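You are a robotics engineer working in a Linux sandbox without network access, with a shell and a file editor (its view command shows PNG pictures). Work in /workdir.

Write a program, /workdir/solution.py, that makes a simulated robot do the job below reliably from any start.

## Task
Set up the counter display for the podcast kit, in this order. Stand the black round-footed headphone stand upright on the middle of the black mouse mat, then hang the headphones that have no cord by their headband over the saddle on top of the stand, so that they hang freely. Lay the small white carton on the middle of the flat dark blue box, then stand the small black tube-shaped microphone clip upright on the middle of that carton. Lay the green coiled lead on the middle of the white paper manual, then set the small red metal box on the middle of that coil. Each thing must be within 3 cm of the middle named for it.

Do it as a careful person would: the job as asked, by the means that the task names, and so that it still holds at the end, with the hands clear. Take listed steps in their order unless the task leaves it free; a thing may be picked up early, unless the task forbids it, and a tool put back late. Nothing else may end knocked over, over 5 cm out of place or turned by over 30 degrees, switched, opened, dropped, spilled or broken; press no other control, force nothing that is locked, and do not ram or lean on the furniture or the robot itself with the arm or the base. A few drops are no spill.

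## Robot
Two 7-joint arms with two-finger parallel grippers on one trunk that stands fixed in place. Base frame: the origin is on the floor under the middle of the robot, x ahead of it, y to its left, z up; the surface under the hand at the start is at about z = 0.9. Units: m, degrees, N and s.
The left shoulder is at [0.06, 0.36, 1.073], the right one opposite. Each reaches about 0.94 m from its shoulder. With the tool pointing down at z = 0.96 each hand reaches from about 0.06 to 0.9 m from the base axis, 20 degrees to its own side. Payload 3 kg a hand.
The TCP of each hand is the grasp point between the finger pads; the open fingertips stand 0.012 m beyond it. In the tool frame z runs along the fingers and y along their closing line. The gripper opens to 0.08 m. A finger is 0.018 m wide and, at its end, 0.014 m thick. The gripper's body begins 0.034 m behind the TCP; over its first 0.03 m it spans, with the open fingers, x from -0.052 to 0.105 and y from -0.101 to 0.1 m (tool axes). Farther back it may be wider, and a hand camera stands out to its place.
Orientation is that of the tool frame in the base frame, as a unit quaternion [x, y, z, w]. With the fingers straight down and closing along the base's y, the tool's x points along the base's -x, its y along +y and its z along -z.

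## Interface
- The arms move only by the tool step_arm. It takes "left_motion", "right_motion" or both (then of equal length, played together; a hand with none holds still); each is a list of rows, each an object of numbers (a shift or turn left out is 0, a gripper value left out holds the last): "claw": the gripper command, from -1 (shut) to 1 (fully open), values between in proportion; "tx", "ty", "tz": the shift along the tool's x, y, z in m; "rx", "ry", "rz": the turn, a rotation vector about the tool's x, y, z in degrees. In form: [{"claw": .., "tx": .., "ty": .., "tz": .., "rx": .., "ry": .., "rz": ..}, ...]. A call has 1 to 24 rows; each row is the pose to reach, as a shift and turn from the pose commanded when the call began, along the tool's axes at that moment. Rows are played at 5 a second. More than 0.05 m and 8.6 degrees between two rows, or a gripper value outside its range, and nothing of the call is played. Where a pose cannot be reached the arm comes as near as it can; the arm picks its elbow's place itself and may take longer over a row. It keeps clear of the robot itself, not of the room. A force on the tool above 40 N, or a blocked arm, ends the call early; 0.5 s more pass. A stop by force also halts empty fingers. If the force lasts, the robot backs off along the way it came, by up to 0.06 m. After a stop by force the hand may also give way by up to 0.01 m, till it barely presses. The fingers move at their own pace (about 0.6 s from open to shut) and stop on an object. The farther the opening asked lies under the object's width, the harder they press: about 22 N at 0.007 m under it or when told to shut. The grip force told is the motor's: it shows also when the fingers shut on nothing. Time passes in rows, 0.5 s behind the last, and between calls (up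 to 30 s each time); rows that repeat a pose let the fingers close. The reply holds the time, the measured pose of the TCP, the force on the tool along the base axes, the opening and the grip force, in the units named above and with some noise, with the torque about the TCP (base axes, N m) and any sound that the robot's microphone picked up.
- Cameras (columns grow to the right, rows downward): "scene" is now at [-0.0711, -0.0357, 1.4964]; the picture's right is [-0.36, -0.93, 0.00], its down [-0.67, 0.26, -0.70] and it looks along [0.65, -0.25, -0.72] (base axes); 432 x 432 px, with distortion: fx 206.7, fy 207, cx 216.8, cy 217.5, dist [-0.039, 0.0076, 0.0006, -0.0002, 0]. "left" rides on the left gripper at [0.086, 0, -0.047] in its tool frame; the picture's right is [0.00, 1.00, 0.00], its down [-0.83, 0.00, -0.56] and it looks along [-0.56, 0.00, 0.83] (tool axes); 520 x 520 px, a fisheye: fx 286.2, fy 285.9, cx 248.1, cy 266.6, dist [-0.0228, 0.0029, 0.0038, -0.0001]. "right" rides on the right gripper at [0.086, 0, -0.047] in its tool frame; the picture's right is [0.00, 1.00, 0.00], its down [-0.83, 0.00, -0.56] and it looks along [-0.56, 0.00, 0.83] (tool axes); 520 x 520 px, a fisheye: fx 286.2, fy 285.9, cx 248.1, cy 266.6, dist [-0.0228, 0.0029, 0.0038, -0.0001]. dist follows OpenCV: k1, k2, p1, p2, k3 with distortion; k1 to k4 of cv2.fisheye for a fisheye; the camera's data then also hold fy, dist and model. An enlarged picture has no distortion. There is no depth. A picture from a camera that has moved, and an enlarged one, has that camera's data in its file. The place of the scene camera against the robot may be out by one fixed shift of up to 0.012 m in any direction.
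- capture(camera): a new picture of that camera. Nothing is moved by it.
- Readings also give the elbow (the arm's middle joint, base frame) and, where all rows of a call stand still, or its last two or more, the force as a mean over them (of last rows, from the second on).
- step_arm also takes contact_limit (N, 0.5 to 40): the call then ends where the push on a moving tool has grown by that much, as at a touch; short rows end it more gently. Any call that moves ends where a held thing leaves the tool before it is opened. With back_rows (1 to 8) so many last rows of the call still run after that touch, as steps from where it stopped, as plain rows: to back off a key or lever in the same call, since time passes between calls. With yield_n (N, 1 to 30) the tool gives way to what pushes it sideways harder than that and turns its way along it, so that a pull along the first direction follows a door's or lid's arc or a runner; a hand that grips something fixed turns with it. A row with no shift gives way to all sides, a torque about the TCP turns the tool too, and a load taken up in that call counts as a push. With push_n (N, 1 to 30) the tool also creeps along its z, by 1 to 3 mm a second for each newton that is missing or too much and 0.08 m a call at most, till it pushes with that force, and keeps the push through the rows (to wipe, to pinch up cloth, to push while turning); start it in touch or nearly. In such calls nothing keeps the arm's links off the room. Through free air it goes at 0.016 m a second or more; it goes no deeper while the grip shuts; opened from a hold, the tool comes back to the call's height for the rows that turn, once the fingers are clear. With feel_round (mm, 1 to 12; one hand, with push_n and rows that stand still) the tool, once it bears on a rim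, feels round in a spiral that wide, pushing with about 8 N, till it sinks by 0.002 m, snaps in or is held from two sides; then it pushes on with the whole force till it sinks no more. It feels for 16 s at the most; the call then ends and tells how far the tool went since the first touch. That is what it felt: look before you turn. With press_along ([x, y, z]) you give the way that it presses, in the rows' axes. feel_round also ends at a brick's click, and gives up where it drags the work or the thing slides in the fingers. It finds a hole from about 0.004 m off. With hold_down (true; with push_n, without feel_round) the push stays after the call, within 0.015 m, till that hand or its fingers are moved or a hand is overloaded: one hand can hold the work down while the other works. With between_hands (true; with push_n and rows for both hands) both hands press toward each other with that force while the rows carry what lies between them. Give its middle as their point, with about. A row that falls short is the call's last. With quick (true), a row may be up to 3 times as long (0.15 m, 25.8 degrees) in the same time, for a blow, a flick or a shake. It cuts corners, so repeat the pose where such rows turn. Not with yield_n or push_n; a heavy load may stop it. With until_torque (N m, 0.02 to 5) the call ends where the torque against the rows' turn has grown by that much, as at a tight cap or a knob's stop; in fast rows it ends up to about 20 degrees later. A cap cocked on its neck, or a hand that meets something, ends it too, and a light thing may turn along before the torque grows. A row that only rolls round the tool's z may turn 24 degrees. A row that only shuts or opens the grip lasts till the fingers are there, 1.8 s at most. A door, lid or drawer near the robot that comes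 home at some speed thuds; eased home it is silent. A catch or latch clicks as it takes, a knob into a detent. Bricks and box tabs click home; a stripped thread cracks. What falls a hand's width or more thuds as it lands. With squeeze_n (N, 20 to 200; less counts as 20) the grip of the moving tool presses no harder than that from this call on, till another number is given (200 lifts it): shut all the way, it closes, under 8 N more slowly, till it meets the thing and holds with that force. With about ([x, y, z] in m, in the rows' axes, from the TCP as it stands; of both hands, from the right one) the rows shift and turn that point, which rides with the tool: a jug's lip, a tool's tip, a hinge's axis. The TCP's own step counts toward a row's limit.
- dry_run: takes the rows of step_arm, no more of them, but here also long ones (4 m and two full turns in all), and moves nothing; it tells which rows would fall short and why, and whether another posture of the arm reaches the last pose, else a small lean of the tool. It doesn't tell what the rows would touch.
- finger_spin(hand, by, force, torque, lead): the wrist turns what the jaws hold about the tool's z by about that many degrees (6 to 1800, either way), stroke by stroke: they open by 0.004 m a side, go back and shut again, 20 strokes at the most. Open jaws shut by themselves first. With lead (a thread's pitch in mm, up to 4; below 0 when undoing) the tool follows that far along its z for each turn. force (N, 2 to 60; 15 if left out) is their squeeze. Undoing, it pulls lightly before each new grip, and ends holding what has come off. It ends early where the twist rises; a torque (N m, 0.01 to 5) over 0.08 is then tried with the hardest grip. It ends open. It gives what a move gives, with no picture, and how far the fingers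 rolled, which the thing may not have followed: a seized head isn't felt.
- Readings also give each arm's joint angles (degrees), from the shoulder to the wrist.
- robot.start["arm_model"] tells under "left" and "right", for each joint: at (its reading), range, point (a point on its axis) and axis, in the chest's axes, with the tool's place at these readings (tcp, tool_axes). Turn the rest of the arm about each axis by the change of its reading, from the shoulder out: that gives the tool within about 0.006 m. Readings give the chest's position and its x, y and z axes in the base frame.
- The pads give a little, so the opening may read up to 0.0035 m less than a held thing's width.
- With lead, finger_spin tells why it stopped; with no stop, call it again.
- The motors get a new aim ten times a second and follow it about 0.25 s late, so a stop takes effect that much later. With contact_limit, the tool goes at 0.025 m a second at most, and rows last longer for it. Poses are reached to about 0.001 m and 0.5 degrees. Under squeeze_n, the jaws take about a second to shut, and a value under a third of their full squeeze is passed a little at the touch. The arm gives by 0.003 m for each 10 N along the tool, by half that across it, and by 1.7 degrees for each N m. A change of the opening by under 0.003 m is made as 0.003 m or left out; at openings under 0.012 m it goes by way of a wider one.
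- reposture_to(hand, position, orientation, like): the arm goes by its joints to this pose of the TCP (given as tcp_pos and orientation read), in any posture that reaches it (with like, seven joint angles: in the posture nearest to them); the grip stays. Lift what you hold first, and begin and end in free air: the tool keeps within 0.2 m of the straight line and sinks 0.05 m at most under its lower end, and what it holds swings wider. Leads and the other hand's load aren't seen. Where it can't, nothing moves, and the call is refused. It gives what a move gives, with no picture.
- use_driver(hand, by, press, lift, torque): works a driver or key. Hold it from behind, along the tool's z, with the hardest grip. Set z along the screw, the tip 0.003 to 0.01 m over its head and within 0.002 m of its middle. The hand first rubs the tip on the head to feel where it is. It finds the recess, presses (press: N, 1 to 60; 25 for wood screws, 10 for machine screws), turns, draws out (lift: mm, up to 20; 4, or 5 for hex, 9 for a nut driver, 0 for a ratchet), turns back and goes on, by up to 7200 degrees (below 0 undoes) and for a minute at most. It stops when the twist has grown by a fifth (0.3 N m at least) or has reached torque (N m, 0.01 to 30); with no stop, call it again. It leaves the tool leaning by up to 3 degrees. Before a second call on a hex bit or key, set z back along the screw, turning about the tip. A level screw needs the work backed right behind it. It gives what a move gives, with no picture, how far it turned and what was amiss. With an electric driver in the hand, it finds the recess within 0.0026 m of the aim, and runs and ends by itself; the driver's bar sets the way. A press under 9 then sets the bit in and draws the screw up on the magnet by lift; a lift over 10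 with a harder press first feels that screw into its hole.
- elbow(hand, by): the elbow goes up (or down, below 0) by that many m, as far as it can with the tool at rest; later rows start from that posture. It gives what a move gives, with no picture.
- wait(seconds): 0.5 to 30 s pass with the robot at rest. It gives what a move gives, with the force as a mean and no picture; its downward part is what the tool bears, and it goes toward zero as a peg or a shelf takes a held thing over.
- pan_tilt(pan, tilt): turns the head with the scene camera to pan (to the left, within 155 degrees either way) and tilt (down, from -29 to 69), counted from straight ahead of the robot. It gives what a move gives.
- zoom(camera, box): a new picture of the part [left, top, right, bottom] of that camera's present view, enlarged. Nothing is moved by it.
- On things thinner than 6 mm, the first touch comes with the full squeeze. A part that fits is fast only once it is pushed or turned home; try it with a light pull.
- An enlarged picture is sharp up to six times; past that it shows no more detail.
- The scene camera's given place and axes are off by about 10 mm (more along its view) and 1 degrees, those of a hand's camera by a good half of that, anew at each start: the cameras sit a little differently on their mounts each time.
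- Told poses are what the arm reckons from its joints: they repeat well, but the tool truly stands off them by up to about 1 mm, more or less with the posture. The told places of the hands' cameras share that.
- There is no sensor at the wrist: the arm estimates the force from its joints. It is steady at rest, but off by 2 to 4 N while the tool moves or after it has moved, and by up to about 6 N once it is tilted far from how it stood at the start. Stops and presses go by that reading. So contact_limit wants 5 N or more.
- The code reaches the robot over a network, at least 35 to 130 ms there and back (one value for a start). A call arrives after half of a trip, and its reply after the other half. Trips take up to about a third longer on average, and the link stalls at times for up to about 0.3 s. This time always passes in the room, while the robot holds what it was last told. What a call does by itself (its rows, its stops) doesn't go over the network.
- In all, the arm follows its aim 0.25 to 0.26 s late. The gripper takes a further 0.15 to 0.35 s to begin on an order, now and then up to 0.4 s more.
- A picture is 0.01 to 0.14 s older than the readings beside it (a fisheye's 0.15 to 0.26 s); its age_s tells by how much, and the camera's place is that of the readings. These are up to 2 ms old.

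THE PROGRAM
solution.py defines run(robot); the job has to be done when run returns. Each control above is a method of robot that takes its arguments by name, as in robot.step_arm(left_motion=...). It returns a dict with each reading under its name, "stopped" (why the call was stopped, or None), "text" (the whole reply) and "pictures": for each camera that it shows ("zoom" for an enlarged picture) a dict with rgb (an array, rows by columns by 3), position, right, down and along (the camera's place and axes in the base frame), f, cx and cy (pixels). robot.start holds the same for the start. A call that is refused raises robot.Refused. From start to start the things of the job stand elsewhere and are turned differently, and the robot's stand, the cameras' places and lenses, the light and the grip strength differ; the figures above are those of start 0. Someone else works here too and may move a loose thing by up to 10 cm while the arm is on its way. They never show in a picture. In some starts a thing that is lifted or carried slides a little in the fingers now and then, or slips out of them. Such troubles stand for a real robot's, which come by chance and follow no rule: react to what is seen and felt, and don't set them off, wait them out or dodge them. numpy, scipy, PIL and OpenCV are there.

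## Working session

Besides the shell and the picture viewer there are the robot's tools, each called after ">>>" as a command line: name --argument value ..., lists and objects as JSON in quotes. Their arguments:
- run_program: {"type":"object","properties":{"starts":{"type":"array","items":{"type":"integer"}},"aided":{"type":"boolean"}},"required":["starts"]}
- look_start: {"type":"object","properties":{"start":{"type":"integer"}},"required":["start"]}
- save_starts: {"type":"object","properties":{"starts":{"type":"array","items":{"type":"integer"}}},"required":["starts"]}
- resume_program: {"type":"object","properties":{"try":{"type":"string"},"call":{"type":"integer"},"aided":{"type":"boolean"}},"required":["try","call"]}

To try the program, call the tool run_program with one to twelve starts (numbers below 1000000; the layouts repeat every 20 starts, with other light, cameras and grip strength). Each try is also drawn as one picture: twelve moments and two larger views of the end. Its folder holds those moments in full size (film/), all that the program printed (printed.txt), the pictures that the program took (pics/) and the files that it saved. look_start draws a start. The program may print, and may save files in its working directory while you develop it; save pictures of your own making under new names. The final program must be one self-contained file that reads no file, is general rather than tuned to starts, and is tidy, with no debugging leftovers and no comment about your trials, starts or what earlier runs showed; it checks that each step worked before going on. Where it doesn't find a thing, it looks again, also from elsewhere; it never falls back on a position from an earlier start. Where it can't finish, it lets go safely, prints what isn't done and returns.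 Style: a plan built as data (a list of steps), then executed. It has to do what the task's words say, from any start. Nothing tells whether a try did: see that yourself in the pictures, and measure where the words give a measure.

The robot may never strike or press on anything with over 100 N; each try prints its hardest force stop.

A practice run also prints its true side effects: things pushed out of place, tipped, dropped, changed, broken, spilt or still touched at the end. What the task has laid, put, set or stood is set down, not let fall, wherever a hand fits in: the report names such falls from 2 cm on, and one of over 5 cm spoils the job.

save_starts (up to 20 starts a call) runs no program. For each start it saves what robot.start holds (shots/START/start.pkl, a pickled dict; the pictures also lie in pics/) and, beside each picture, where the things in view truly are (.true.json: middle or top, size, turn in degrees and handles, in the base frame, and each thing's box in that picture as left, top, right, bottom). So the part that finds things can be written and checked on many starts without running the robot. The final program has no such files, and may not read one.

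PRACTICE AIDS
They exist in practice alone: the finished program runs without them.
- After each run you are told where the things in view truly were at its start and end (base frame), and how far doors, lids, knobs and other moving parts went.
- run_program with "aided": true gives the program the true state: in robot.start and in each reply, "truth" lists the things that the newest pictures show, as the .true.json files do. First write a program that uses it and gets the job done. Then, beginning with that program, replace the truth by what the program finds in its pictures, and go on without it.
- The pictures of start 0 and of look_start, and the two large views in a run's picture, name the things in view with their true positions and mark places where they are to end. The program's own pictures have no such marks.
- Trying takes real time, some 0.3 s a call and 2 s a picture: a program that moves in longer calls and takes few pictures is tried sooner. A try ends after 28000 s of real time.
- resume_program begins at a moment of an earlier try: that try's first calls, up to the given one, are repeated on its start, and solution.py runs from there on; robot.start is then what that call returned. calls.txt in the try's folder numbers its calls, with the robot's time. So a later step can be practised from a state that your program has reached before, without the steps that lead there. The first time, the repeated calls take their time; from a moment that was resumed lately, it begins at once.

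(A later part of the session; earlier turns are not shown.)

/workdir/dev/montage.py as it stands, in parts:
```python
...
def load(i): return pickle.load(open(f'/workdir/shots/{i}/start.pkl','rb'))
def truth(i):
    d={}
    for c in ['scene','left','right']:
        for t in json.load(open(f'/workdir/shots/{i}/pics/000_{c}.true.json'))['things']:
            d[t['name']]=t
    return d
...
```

```bash
cd /workdir/dev; for f in common.py geo.py montage.py draw.py t_find.py t_plan.py t_close.py t_edge.py explib.py; do echo "#### $f"; cat $f; done
```

```text
#### common.py
import sys; sys.path.insert(0,'/workdir/dev')
from geo import *
import build,time
np.set_printoptions(precision=4,suppress=True,linewidth=200)
NAMES={'blue box':'adapter box','red box':'direct box','coil':'coiled lead','manual':'manual','carton':'microphone carton','headphones':'spare headphones','mat':'mouse mat','stand':'headphone stand','clip':'microphone clip'}
def true_pose(S,t,name):
    e=t[NAMES[name]]; return S.shift(e['centre'][0],e['centre'][1],e['centre'][2]-e['size'][2]/2)@S.turn('z',e['yaw'])
def err(S,name,pose,tp):
    k=S.KINDS[name]; d=(pose[:3,3]-tp[:3,3])*1000; a=(S.heading(pose)-S.heading(tp)+k.symmetry/2)%k.symmetry-k.symmetry/2
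    return d,a
def overlay(S,V,view,scale=2,box=None):
    im=gam(view.picture['rgb']).copy()
    m=cv2.resize(view.clear,im.shape[1::-1],interpolation=cv2.INTER_NEAREST)<0.5
    im[m]=im[m]//2+np.uint8([60,0,60])
    im=cv2.resize(im,None,fx=scale,fy=scale,interpolation=cv2.INTER_CUBIC)
    for t in V.world.others(None):
        for o in V.outlines(t,t.pose,[view]):
            st=V.match(o,0.002*t.kind.roughness)[1]
            for uv,c,g in zip(view.project(o.points),o.contrasted,st>0.25):
                cv2.circle(im,tuple(np.int32((uv+.5)*scale)),1,((0,255,0) if g else (255,0,0)) if c else (0,255,255),-1)
    return im
#### geo.py
import numpy as np, cv2, pickle, json
from PIL import Image
import sys; sys.path.insert(0,'/workdir/dev')
from explib import project, Rz, Ry, Rx, DOWN
from montage import load, truth
def rays(pic,uv):
    uv=np.atleast_2d(np.array(uv,float)); f=pic['f']; fy=pic.get('fy',f)
    x=(uv[:,0]-pic['cx'])/f; y=(uv[:,1]-pic['cy'])/fy
    if pic.get('model')=='fisheye':
        rd=np.hypot(x,y); th=rd.copy(); k=pic['dist']
        for _ in range(10):
            t2=th*th; th=rd/(1+t2*(k[0]+t2*(k[1]+t2*(k[2]+t2*k[3]))))
        s=np.sin(th)/np.maximum(rd,1e-9); d=np.c_[x*s,y*s,np.cos(th)]
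    else:
        if pic.get('model')=='radial':
            K=np.eye(3); q=cv2.undistortPoints(np.c_[x,y][:,None],K,np.array(pic['dist']))[:,0]; x,y=q.T
        d=np.c_[x,y,np.ones_like(x)]; d/=np.linalg.norm(d,axis=1)[:,None]
    return d@np.array([pic['right'],pic['down'],pic['along']])
def onplane(pic,uv,z):
    d=rays(pic,uv); return pic['position']+d*((z-pic['position'][2])/d[:,2])[:,None]
def tri(*pairs):
    A=np.zeros((3,3));b=np.zeros(3)
    for pic,uv in pairs:
        d=rays(pic,uv)[0]; M=np.eye(3)-np.outer(d,d); A+=M; b+=M@pic['position']
    p=np.linalg.solve(A,b)
    return p,[np.round(project(pic,p)[0]-uv,1) for pic,uv in pairs]
def ortho(pic,z=0.9,x0=0.05,x1=1.15,y0=-1.2,y1=0.9,res=0.002):
    xs=np.arange(x1,x0,-res); ys=np.arange(y1,y0,-res)
    X,Y=np.meshgrid(xs,ys,indexing='ij')
    uv=project(pic,np.c_[X.ravel(),Y.ravel(),np.full(X.size,z)]).reshape(*X.shape,2).astype(np.float32)
    return cv2.remap(pic['rgb'],uv[...,0],uv[...,1],cv2.INTER_LINEAR)
def grid(ims,n):
    H=max(i.shape[0] for i in ims); W=max(i.shape[1] for i in ims)
    ims=[np.pad(i,((0,H-i.shape[0]),(0,W-i.shape[1]),(0,0))) for i in ims]
    while len(ims)%n: ims.append(ims[0]*0)
    return np.vstack([np.hstack(ims[i:i+n]) for i in range(0,len(ims),n)])
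def save(a,name): Image.fromarray(a).save('/workdir/view/'+name+'.png')
def gam(a,g=0.7): return (255*(a/255.)**g).astype(np.uint8)
#### montage.py
import pickle, numpy as np, json, sys
from PIL import Image
def load(i): return pickle.load(open(f'/workdir/shots/{i}/start.pkl','rb'))
def truth(i):
    d={}
    for c in ['scene','left','right']:
        for t in json.load(open(f'/workdir/shots/{i}/pics/000_{c}.true.json'))['things']:
            d[t['name']]=t
    return d
if __name__=='__main__':
    for i in range(20):
        s=load(i); print(i, s['left_tcp_pos'], s['right_tcp_pos'], s['head pan, tilt'], s['chest position'], s['left_orientation'], s['right_orientation'])
        for n,t in truth(i).items():
            print('    ',n, t.get('centre',t.get('top')), t['size'], t['yaw'], t.get('tilt'), t.get('foot_top_z'))
#### draw.py
from common import *
def top(S,W,extra=(),balls=(),k=420,label=''):
    im=np.full((int(1.0*k),int(1.75*k),3),255,np.uint8)
    px=lambda P: np.int32(np.c_[(0.75-P[:,1])*k,(1.0-P[:,0])*k])
    def solid(s,T,c):
        for p in s.parts:
            P=S.carry(T@p.frame,np.array([e[i] for e in p.edges for i in (0,1)]))
            cv2.polylines(im,[cv2.convexHull(px(P))],True,c,1)
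    for s,_ in S.ROOM: solid(s,W.corner,(150,150,150))
    col={'blue':(0,0,255),'red':(255,0,0),'green':(0,160,0),'white':(200,160,0),'dark':(0,0,0),'slate':(90,90,130)}
    for t in W.others(None): solid(t.kind.solid,t.pose,col[t.kind.colour])
    for s,T in extra: solid(s,T,(255,0,255))
    for B in balls:
        for c,r in zip(px(B),S.ALL_RADII): cv2.circle(im,tuple(c),int(r*k),(0,200,200),1)
    for y in (.36,-.36): cv2.circle(im,tuple(px(np.array([[.06,y,0]]))[0]),5,(0,0,0),-1)
    cv2.putText(im,label,(5,20),0,0.6,(0,0,0),1)
    return im
if __name__=='__main__':
    from t_plan import *
    save(grid([top(S,world_of(i),label=str(i)) for i in map(int,sys.argv[1:])],2),'a')
#### t_find.py
from common import *
S=build.module('p4')
ids=[int(a) for a in sys.argv[1:]] or range(40)
E=[]
for i in ids:
    s=load(i); t=truth(i); F=S.Figure(s); t0=time.time()
    views=[]; jaws=[]
    for c in ('left','right','scene'):
        v=S.View(s['pictures'][c],c,np.zeros(6)); v.hide(F.covers(v)); views.append(v)
        if c!='scene': jaws.append((S.Thing('pads',S.OPEN_PADS,F.tools[c]),S.View(v.picture,c,v.mount)))
    S.Vision(S.World(0.2,-1)).calibrate(views,jaws)
    front,f1=S.strongest_step(views[:2],0,np.arange(0.05,0.45,0.002),np.arange(-0.8,0.6,0.01))
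    right,f2=S.strongest_step(views,1,np.arange(-1.45,-0.7,0.003),np.arange(front+0.03,front+0.35,0.005))
    W=S.World(front,right); V=S.Vision(W); t1=time.time(); line=''
    for demanded in (0.8,0.55):
        for n,th in W.things.items():
            if th.pose is None:
                pose,q=V.search(th,views,W.bounds(0.02),slack=0.004)
                if q>demanded: th.pose=pose
    t2=time.time()
    V.calibrate(views,jaws); t3=time.time()
    front2,f1=S.strongest_step(views[:2],0,np.arange(0.05,0.45,0.002),np.arange(-0.8,0.6,0.01))
    right2,f2=S.strongest_step(views,1,np.arange(-1.45,-0.7,0.003),np.arange(front+0.03,front+0.35,0.005))
    for n,th in W.things.items():
        if th.pose is None: line+=' %s NONE!!'%n; continue
        q=V.quality(th,th.pose,views)[0]
        if n in NAMES:
            d,a=err(S,n,th.pose,true_pose(S,t,n)); E.append(d)
            if np.hypot(*d[:2])>6 or abs(a)>5 or q<0.85: line+=' %s %d,%d,%d q%d%s'%(n[:3],d[0],d[1],a,q*100,'!!' if np.hypot(*d[:2])>15 or abs(a)>12 else '')
        else: line+=' mix %.2f,%.2f,%d q%d'%(th.pose[0,3]-front,th.pose[1,3]-right,S.heading(th.pose),q*100)
    print(i,'%.3f %.3f > %.3f %.3f (%.2f %.2f) t %.1f %.1f %.1f'%(front,right,front2,right2,f1,f2,t1-t0,t2-t1,t3-t2),line,flush=True)
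    if len(ids)==1: save(grid([overlay(S,V,v) for v in views[:2]],2),'a')
E=np.array(E); print(np.median(E,0),np.median(np.abs(E),0))
#### t_plan.py
from common import *
S=build.module('p7')
from sol import *
CORNER={0:(.272,-1.072),1:(.272,-.972),2:(.222,-1.022),3:(.322,-.972),4:(.172,-.972),5:(.222,-1.022),6:(.272,-.972),7:(.222,-1.022),8:(.322,-.972),9:(.222,-1.022),10:(.322,-1.072),11:(.272,-.972),12:(.272,-.972),13:(.222,-.972),14:(.272,-1.072),15:(.272,-.972),16:(.272,-.972),17:(.322,-1.022),18:(.272,-.972),19:(.272,-1.172)}
MIX=[1.37,1.56,1.42,1.48,1.49,1.35,1.39,1.35,1.36,1.47,1.57,1.42,1.47,1.53,1.55,1.53,1.37,1.56,1.4,1.4]
def world_of(i):
    W=World(*CORNER[i%20]); t=truth(i)
    for n in NAMES: W.things[n].pose=true_pose(S,t,n)
    W.things['mixer'].pose=shift(W.front+.355,W.right+MIX[i%20],.9)
    return W

def desc(T): return '%s %.1f/%.1f l%d h%d'%(T.hold.hand[0],T.hold.cost,T.cost,180-tilt(T.hold.tool),100*(T.route[0][2,3]-T.hold.tool[2,3])+.5)
def simulate(W,F):
    P=Planner(W,F); line=''; ok=True
    for k,st in enumerate(PLAN):
        th,ba=W.things[st.thing],W.things[st.base]; t0=time.time(); line+=' | '+st.thing[:4]
        for _ in range(2):
            e=P.early_move(PLAN[k:]) if k<3 else None
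            if not e: break
            line+=' EARLY %s %s'%(e[0].name,desc(e[1])); e[0].pose=e[1].goal.pose
        t1=time.time()
        goals=P.goals(st,PLAN[k+1:]); T=P.transfer(th,ba,goals); c=T.cost-goals[0].cost if T else np.inf
        if c>EASY:
            R=P.staging(st)
            if R and R.cost+1<c:
                line+=' RELAY(%.1f) %s'%(c,desc(R)); th.pose=R.goal.pose
                goals=P.goals(st,PLAN[k+1:]); T=P.transfer(th,ba,goals)
        if T is None: line+=' NONE!!'; th.pose=goals[0].pose; ok=False
        else: line+=' '+desc(T); th.pose=T.goal.pose
        line+=' %.0f+%.0fs'%(t1-t0,time.time()-t1)
    return ok,line
if __name__=='__main__':
  for i in [int(a) for a in sys.argv[1:]] or range(20):
    print(i,simulate(world_of(i),Figure(load(i)))[1],flush=True)
#### t_close.py
from common import *
S=build.module('p4')
s=load(0); t=truth(0); F=S.Figure(s)
d=dict(pickle.load(open('/workdir/runs/003_start0/rec.pkl','rb')))
mounts={c:np.zeros(6) for c in ('left','right','scene')}
views={}
for c in mounts:
    v=S.View(s['pictures'][c],c,mounts[c]); v.hide(F.covers(v)); views[c]=v
for k,p in d.items():
    if k=='scene': continue
    c='left' if k[:2] in ('st','sa','cl') else 'right'
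    v=S.View(p,c,mounts[c]); views[k]=v
    # tool pose from the camera
    R=np.array([p['right'],p['down'],p['along']]); p0=s['pictures'][c]; R0=np.array([p0['right'],p0['down'],p0['along']])
    if 'full' in k:
        v.clear=views[c].clear*1
W=S.World(0.268,-1.06); V=S.Vision(W)
for n in NAMES: W.things[n].pose=true_pose(S,t,n)
for c in ('left','right'):
    vs=[v for v in views.values() if v.camera==c]
    for reach in (0.02,0.015,0.01,0.005,0.003,0.003,0.002):
        A=[np.diag(1/S.MOUNT_SPREAD[c])/3];b=[-A[0]@mounts[c]]
        for th in W.others(None):
            if th.name=='manual': continue
            for o in V.outlines(th,th.pose,[v for v in vs if v.picture.get('model')]):
                _,cc,val=V.equations(th,th.pose,o,reach); A.append(cc); b.append(val)
        mounts[c]+=np.linalg.lstsq(np.vstack(A),np.hstack(b),rcond=None)[0]
        for v in vs: v.update()
    print(c,np.r_[mounts[c][:3]*1000,np.degrees(mounts[c][3:])].round(1))
for k,v in views.items():
    line=''
    for th in W.others(None):
        for o in V.outlines(th,th.pose,[v]):
            off,st,sc=V.match(o,0.003); g=(st>0.3)&o.contrasted
            if g.sum()>15: line+=' %s/%s %.1fpx %.1fmm'%(th.name[:4],o.colour[0],np.median(off[g]),np.median(off[g]/sc[g])*1000)
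    print(k,line)
save(grid([overlay(S,V,views[k],1) for k in sys.argv[1:]],3),'a')
#### t_edge.py
from common import *
S=build.module('p4')
for i in range(40):
    s=load(i); F=S.Figure(s); views=[]; jaws=[]
    for c in ('left','right','scene'):
        v=S.View(s['pictures'][c],c,np.zeros(6)); v.hide(F.covers(v)); views.append(v)
        if c!='scene': jaws.append((S.Thing('pads',S.OPEN_PADS,F.tools[c]),S.View(v.picture,c,v.mount)))
    S.Vision(S.World(0.2,-1)).calibrate(views,jaws)
    front,f1=S.strongest_step(views[:2],0,np.arange(0.05,0.45,0.002),np.arange(-0.8,0.6,0.01))
    r=[S.strongest_step(v,1,np.arange(-1.45,-0.7,0.003),np.arange(front+0.03,front+0.35,0.005)) for v in (views[:2],views[2:])]
    print(i,'%.3f (%.2f) %.3f (%.2f) %.3f (%.2f)'%(front,f1,*r[0],*r[1]),end=' | ' if i%2==0 else '\n')
#### explib.py
import numpy as np, pickle, time
from scipy.spatial.transform import Rotation as Rot
DOWN=np.diag([-1.,1,-1])
def Rz(d): return Rot.from_euler('z',d,degrees=True).as_matrix()
def Ry(d): return Rot.from_euler('y',d,degrees=True).as_matrix()
def Rx(d): return Rot.from_euler('x',d,degrees=True).as_matrix()
class X:
    def __init__(s,robot):
        s.r=robot; s.last=robot.start; s.saved=[]
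    def pose(s,h):
        return np.array(s.last[h+'_tcp_pos']), Rot.from_quat(s.last[h+'_orientation']).as_matrix()
    def call(s,name,**k):
        t=time.time()
        r=getattr(s.r,name)(**k)
        if 'left_tcp_pos' in r: s.last=r
        print(name, 'real %.1f'%(time.time()-t), 'clock',r.get('clock'), 'stopped',r.get('stopped'), list(r.get('pictures',{}).keys()))
        return r
    def rows(s,h,p,R,claw=None,step=0.045,turn=8):
        p0,R0=s.pose(h)
        d=R0.T@(np.array(p)-p0); rv=Rot.from_matrix(R0.T@R).as_rotvec(degrees=True)
        n=int(max(1,np.ceil(np.linalg.norm(d)/step),np.ceil(np.linalg.norm(rv)/turn)))
        rows=[]
        for i in range(1,n+1):
            a=i/n
            row=dict(zip(['tx','ty','tz','rx','ry','rz'],map(float,np.r_[d*a,rv*a])))
            if claw is not None: row['claw']=claw
            rows.append(row)
        return rows
    def move(s,h,p,R,claw=None,step=0.045,turn=8,**k):
        while True:
            rows=s.rows(h,p,R,claw,step,turn)
            r=s.call('step_arm',**{h+'_motion':rows[:24]},**k)
            if len(rows)<=24 or r['stopped']: break
        p1,R1=s.pose(h)
        print('  err',np.round(p1-p,4),np.round(Rot.from_matrix(R1.T@R).as_rotvec(degrees=True),1),'q',r[h+'_joint angles'],'F',r[h+'_ft_force'],'w',r[h+'_width'])
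        return r
    def keep(s,tag,r):
        s.saved.append((tag,{k:v for k,v in r.items()}))
    def dump(s,name='rec.pkl'):
        pickle.dump(s.saved,open(name,'wb'))
def T(r): return {t['name']:t for t in r['truth']}
import cv2
def project(pic,P):
    P=np.atleast_2d(P)-pic['position']
    x,y,z=P@pic['right'],P@pic['down'],P@pic['along']
    f=pic['f']; fy=pic.get('fy',f)
    if pic.get('model')=='fisheye':
        r=np.hypot(x,y); th=np.arctan2(r,z); k=pic['dist']; t2=th*th
        s=th*(1+t2*(k[0]+t2*(k[1]+t2*(k[2]+t2*k[3]))))/np.maximum(r,1e-9)
        return np.c_[pic['cx']+f*x*s,pic['cy']+fy*y*s]
    x=x/z;y=y/z
    if pic.get('model')=='radial':
        k=pic['dist']; r2=x*x+y*y; g=1+r2*(k[0]+r2*(k[1]+r2*k[4]))
        x,y=x*g+2*k[2]*x*y+k[3]*(r2+2*x*x), y*g+k[2]*(r2+2*y*y)+2*k[3]*x*y
    return np.c_[pic['cx']+f*x,pic['cy']+fy*y]
CAM=np.array([0.086,0,-0.047])
def lookpose(target,dist,az,el):
    """camera at dist from target, looking along azimuth az, el degrees below the horizontal"""
    d=Rz(az)@np.array([np.cos(np.radians(el)),0,-np.sin(np.radians(el))])
    R=Rz(az)@Ry(el-55.8)@DOWN
    return np.array(target)-d*dist-R@CAM,R
def shoot(x,h,tag,target,rad,full=False):
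    p,R=x.pose(h); base=dict(x.r.start['pictures'][h]); R0=Rot.from_quat(x.r.start[h+'_orientation']).as_matrix()
    for k in ('right','down','along'): base[k]=R@R0.T@base[k]
    base['position']=p+R@CAM
    c=project(base,target)[0]; w=286*np.arctan(rad/np.linalg.norm(base['position']-target))
    box=[int(max(0,c[0]-w)),int(max(0,c[1]-w)),int(min(519,c[0]+w)),int(min(519,c[1]+w))]
    r=x.call('zoom',camera=h,box=box); x.saved.append((tag,r['pictures']['zoom']))
    if full:
        r=x.call('capture',camera=h); x.saved.append((tag+'_full',r['pictures'][h]))
```

View /workdir/start0/pics/000_scene.png

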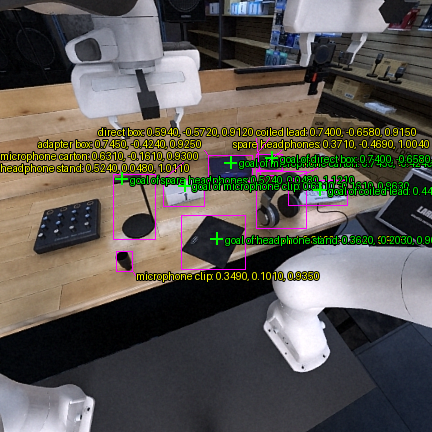

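```bash
cd /workdir; tail -n 45 solution.py; ls runs/007_start0; cat runs/007_start0/calls.txt | head -70; cd dev; python -c "
from montage import *
for n,t in truth(0).items(): print(n,t)
s=load(0); print(s['text'][:1500]); print({k:(v if k!='rgb' else v.shape) for k,v in s['pictures']['left'].items()})
"
```

```text
    p,R=x.pose(h); base=dict(x.r.start['pictures'][h]); R0=Rot.from_quat(x.r.start[h+'_orientation']).as_matrix()
    for k in ('right','down','along'): base[k]=R@R0.T@base[k]
    base['position']=p+R@CAM
    c=project(base,target)[0]; w=286*np.arctan(rad/np.linalg.norm(base['position']-target))
    box=[int(max(0,c[0]-w)),int(max(0,c[1]-w)),int(min(519,c[0]+w)),int(min(519,c[1]+w))]
    r=x.call('zoom',camera=h,box=box); x.saved.append((tag,r['pictures']['zoom']))
    if full:
        r=x.call('capture',camera=h); x.saved.append((tag+'_full',r['pictures'][h]))
def run(robot):
    x=X(robot)
    def cap(h,tag):
        r=x.call('capture',camera=h); x.saved.append((tag,r['pictures'][h]))
    def grip(h,c,n=5):
        r=x.call('step_arm',**{h+'_motion':[{'claw':c}]*n}); print('  grip w',r[h+'_width'],r[h+'_grip_force'],r[h+'_ft_force'])
    def weigh(h):
        r=x.call('wait',seconds=0.5); print('  weigh',r[h+'_ft_force'],r[h+'_ft_torque'],r[h+'_width'],r[h+'_grip_force'])
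    def repos(h,p,yaw):
        r=x.call('reposture_to',hand=h,position=list(map(float,p)),orientation=list(map(float,Rot.from_matrix(Rz(yaw)@DOWN).as_quat()))); print(r['text'][:200].split('clock')[0],r[h+'_tcp_pos'],r[h+'_joint angles'])
    def job(h,tag,p,yaw,q,yaw2,zc,open_=1.0,hover=0.1):
        R=Rz(yaw)@DOWN; R2=Rz(yaw2)@DOWN; p=np.array(p); q=np.array(q)
        x.move(h,p+[0,0,hover],R,claw=open_); cap(h,tag+' hover')
        x.move(h,p,R,step=0.02); cap(h,tag+' at'); weigh(h); grip(h,-1)
        x.move(h,[p[0],p[1],zc],R,step=0.02); weigh(h); cap(h,tag+' lifted')
        x.move(h,[q[0],q[1],zc],R2,step=0.03,turn=6); weigh(h); cap(h,tag+' over')
        x.move(h,q+[0,0,0.012],R2,step=0.02)
        r=x.move(h,q-[0,0,0.015],R2,step=0.002,contact_limit=6); print('  touch',r[h+'_tcp_pos'],r['stopped']); weigh(h)
        grip(h,open_); x.move(h,q+[0,0,0.08],R2,step=0.02); cap(h,tag+' after')
    x.move('right',[0.35,-0.55,1.35],DOWN)
    x.move('left',[0.45,0.0,1.3],Rz(-97)@DOWN)
    job('left','stand',[0.524,0.048,1.116],-97,[0.362,-0.203,1.119],-97,1.15,0.4)
    repos('left',[0.35,0.3,1.35],-20)
    x.move('right',[0.371,-0.469,1.25],Rz(-81)@DOWN)
    job('right','hp',[0.371,-0.469,1.104],-81,[0.362,-0.203,1.135],-7,1.35,0.6)
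    x.move('right',[0.5,-0.2,1.25],Rz(90)@DOWN)
    x.move('right',[0.631,-0.161,1.15],Rz(90)@DOWN)
    job('right','carton',[0.631,-0.161,0.947],90,[0.745,-0.424,0.997],78,1.04)
    x.move('right',[0.6,-0.55,1.15],Rz(-40)@DOWN,claw=-1)
    x.move('right',[0.74,-0.658,0.99],Rz(-40)@DOWN)
    r=x.move('right',[0.74,-0.658,0.915],Rz(-40)@DOWN,step=0.004,contact_limit=6); print('probe',r['right_tcp_pos'],r['stopped'])
    x.move('right',[0.74,-0.658,1.0],Rz(-40)@DOWN)
    d=Rz(50)@[0.056,0,0]
    job('right','coil',np.array([0.74,-0.658,0.919])+d,-40,np.array([0.447,-0.734,0.930])+d,-40,0.98,0.0)
    x.move('right',[0.594,-0.572,1.05],Rz(-100)@DOWN)
    job('right','red',[0.594,-0.572,0.918],-100,[0.447,-0.734,0.955],-40,1.0)
    x.dump()
calls.txt
film
film.png
pics
printed.txt
rec.pkl
solution.py
1 1.6 s step_arm
2 4.9 s step_arm
3 6.6 s step_arm
4 6.8 s capture
5 8.4 s step_arm
6 8.6 s capture
7 9.7 s wait
8 12.2 s step_arm
9 13.0 s step_arm
10 14.1 s wait
11 14.3 s capture
12 17.0 s step_arm
13 18.1 s wait
14 18.2 s capture
15 19.1 s step_arm
16 22.5 s step_arm
17 23.6 s wait
18 26.1 s step_arm
19 27.8 s step_arm
20 28.0 s capture
21 30.5 s reposture_to
22 33.3 s step_arm
23 34.9 s step_arm
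24 35.0 s capture
25 36.8 s step_arm
26 37.0 s capture
27 38.1 s wait
28 40.3 s step_arm
29 43.6 s step_arm
30 44.7 s wait
31 44.9 s capture
32 48.1 s step_arm
33 49.2 s wait
34 49.4 s capture
35 52.2 s step_arm
36 55.7 s step_arm
37 56.8 s wait
38 59.0 s step_arm
39 60.7 s step_arm
40 60.8 s capture
41 64.1 s step_arm
42 65.5 s step_arm
43 66.8 s step_arm
44 66.9 s capture
45 68.8 s step_arm
46 68.9 s capture
47 70.0 s wait
48 72.1 s step_arm
49 73.7 s step_arm
50 74.9 s wait
51 75.0 s capture
52 77.7 s step_arm
53 78.8 s wait
54 78.9 s capture
55 80.0 s step_arm
56 82.7 s step_arm
57 83.8 s wait
58 85.7 s step_arm
59 87.3 s step_arm
60 87.5 s capture
61 91.1 s step_arm
62 92.9 s step_arm
63 96.8 s step_arm
64 97.8 s step_arm
65 99.3 s step_arm
66 99.5 s capture
67 101.3 s step_arm
68 101.5 s capture
69 102.6 s wait
70 105.6 s step_arm
headphone stand {'name': 'headphone stand', 'centre': [0.524, 0.048, 1.011], 'size': [0.124, 0.124, 0.222], 'yaw': 173.0, 'tilt': 0, 'foot_top_z': [0.9, 1.122], 'box': [392, 224, 462, 308]}
mouse mat {'name': 'mouse mat', 'centre': [0.362, -0.203, 0.901], 'size': [0.197, 0.165, 0.003], 'yaw': -48.0, 'tilt': 0, 'foot_top_z': [0.9, 0.903], 'box': [278, 121, 389, 232]}
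spare headphones {'name': 'spare headphones', 'centre': [0.371, -0.469, 1.004], 'size': [0.178, 0.096, 0.208], 'yaw': 99.0, 'tilt': 0, 'foot_top_z': [0.9, 1.108], 'box': [152, 160, 259, 234]}
headphone stand saddle {'name': 'headphone stand saddle', 'top': [0.524, 0.048, 1.121], 'size': [0.026, 0.05], 'yaw': 173.0}
microphone carton {'name': 'microphone carton', 'centre': [0.631, -0.161, 0.93], 'size': [0.07, 0.16, 0.06], 'yaw': 0.0, 'tilt': 0, 'foot_top_z': [0.9, 0.96], 'box': [305, 268, 371, 303]}
adapter box {'name': 'adapter box', 'centre': [0.745, -0.424, 0.925], 'size': [0.14, 0.2, 0.05], 'yaw': 168.0, 'tilt': 0, 'foot_top_z': [0.9, 0.95], 'box': [197, 286, 280, 343]}
microphone clip {'name': 'microphone clip', 'centre': [0.349, 0.101, 0.935], 'size': [0.038, 0.037, 0.07], 'yaw': 75.0, 'tilt': 0, 'foot_top_z': [0.9, 0.97], 'box': [440, 184, 466, 207]}
coiled lead {'name': 'coiled lead', 'centre': [0.74, -0.658, 0.915], 'size': [0.125, 0.139, 0.03], 'yaw': 140.0, 'tilt': 0, 'foot_top_z': [0.9, 0.931], 'box': [134, 291, 179, 329]}
manual {'name': 'manual', 'centre': [0.447, -0.734, 0.907], 'size': [0.21, 0.15, 0.008], 'yaw': 78.0, 'tilt': 3, 'foot_top_z': [0.9, 0.915], 'box': [66, 175, 152, 253]}
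direct box {'name': 'direct box', 'centre': [0.594, -0.572, 0.912], 'size': [0.08, 0.052, 0.024], 'yaw': 80.0, 'tilt': 0, 'foot_top_z': [0.9, 0.924], 'box': [161, 256, 195, 281]}
clock: 0.0
left_tcp_pos: [0.3302, -0.0642, 1.3366]
left_orientation: [0.0, 1.0, 0.0, 0.0]
left_ft_force: [0.0, 0.0, 0.0]
left_ft_torque: [0.0, 0.0, 0.0]
left_width: 0.0801
left_grip_force: 0.0
left_joint angles: [53.6, -5.7, 3.6, 85.7, 0.4, 100.0, 57.3]
left_elbow: [0.086, 0.316, 1.396]
right_tcp_pos: [0.2787, -0.3974, 1.4384]
right_orientation: [0.001, 1.0, 0.001, -0.001]
right_ft_force: [0.0, 0.0, 0.0]
right_ft_torque: [0.0, 0.0, 0.0]
right_width: 0.0801
right_grip_force: 0.0
right_joint angles: [5.8, -41.0, -5.9, 97.3, -4.6, 123.5, -1.1]
right_elbow: [-0.0839, -0.3829, 1.365]
chest position: [0.0001, 0.0001, 1.0731]
chest axes: [[1.0, -0.0002, 0.0], [0.0002, 1.0, 0.0], [0.0, 0.0, 1.0]]
head pan, tilt: [-21.1, 45.9]
{'position': array([ 0.2442, -0.0639,  1.3833]), 'right': array([-5.e-04,  1.e+00,  6.e-04]), 'down': array([8.269e-01, 2.000e-04, 5.623e-01]), 'along': array([ 5.623e-01,  8.000e-04, -8.269e-01]), 'f': 286.2, 'cx': 248.1, 'cy': 266.6, 'fy': 285.9, 'dist': array([-0.0228,  0.0029,  0.0038, -0.0001]), 'model': 'fisheye', 'age_s': 0.236, 'rgb': (520, 520, 3)}
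```

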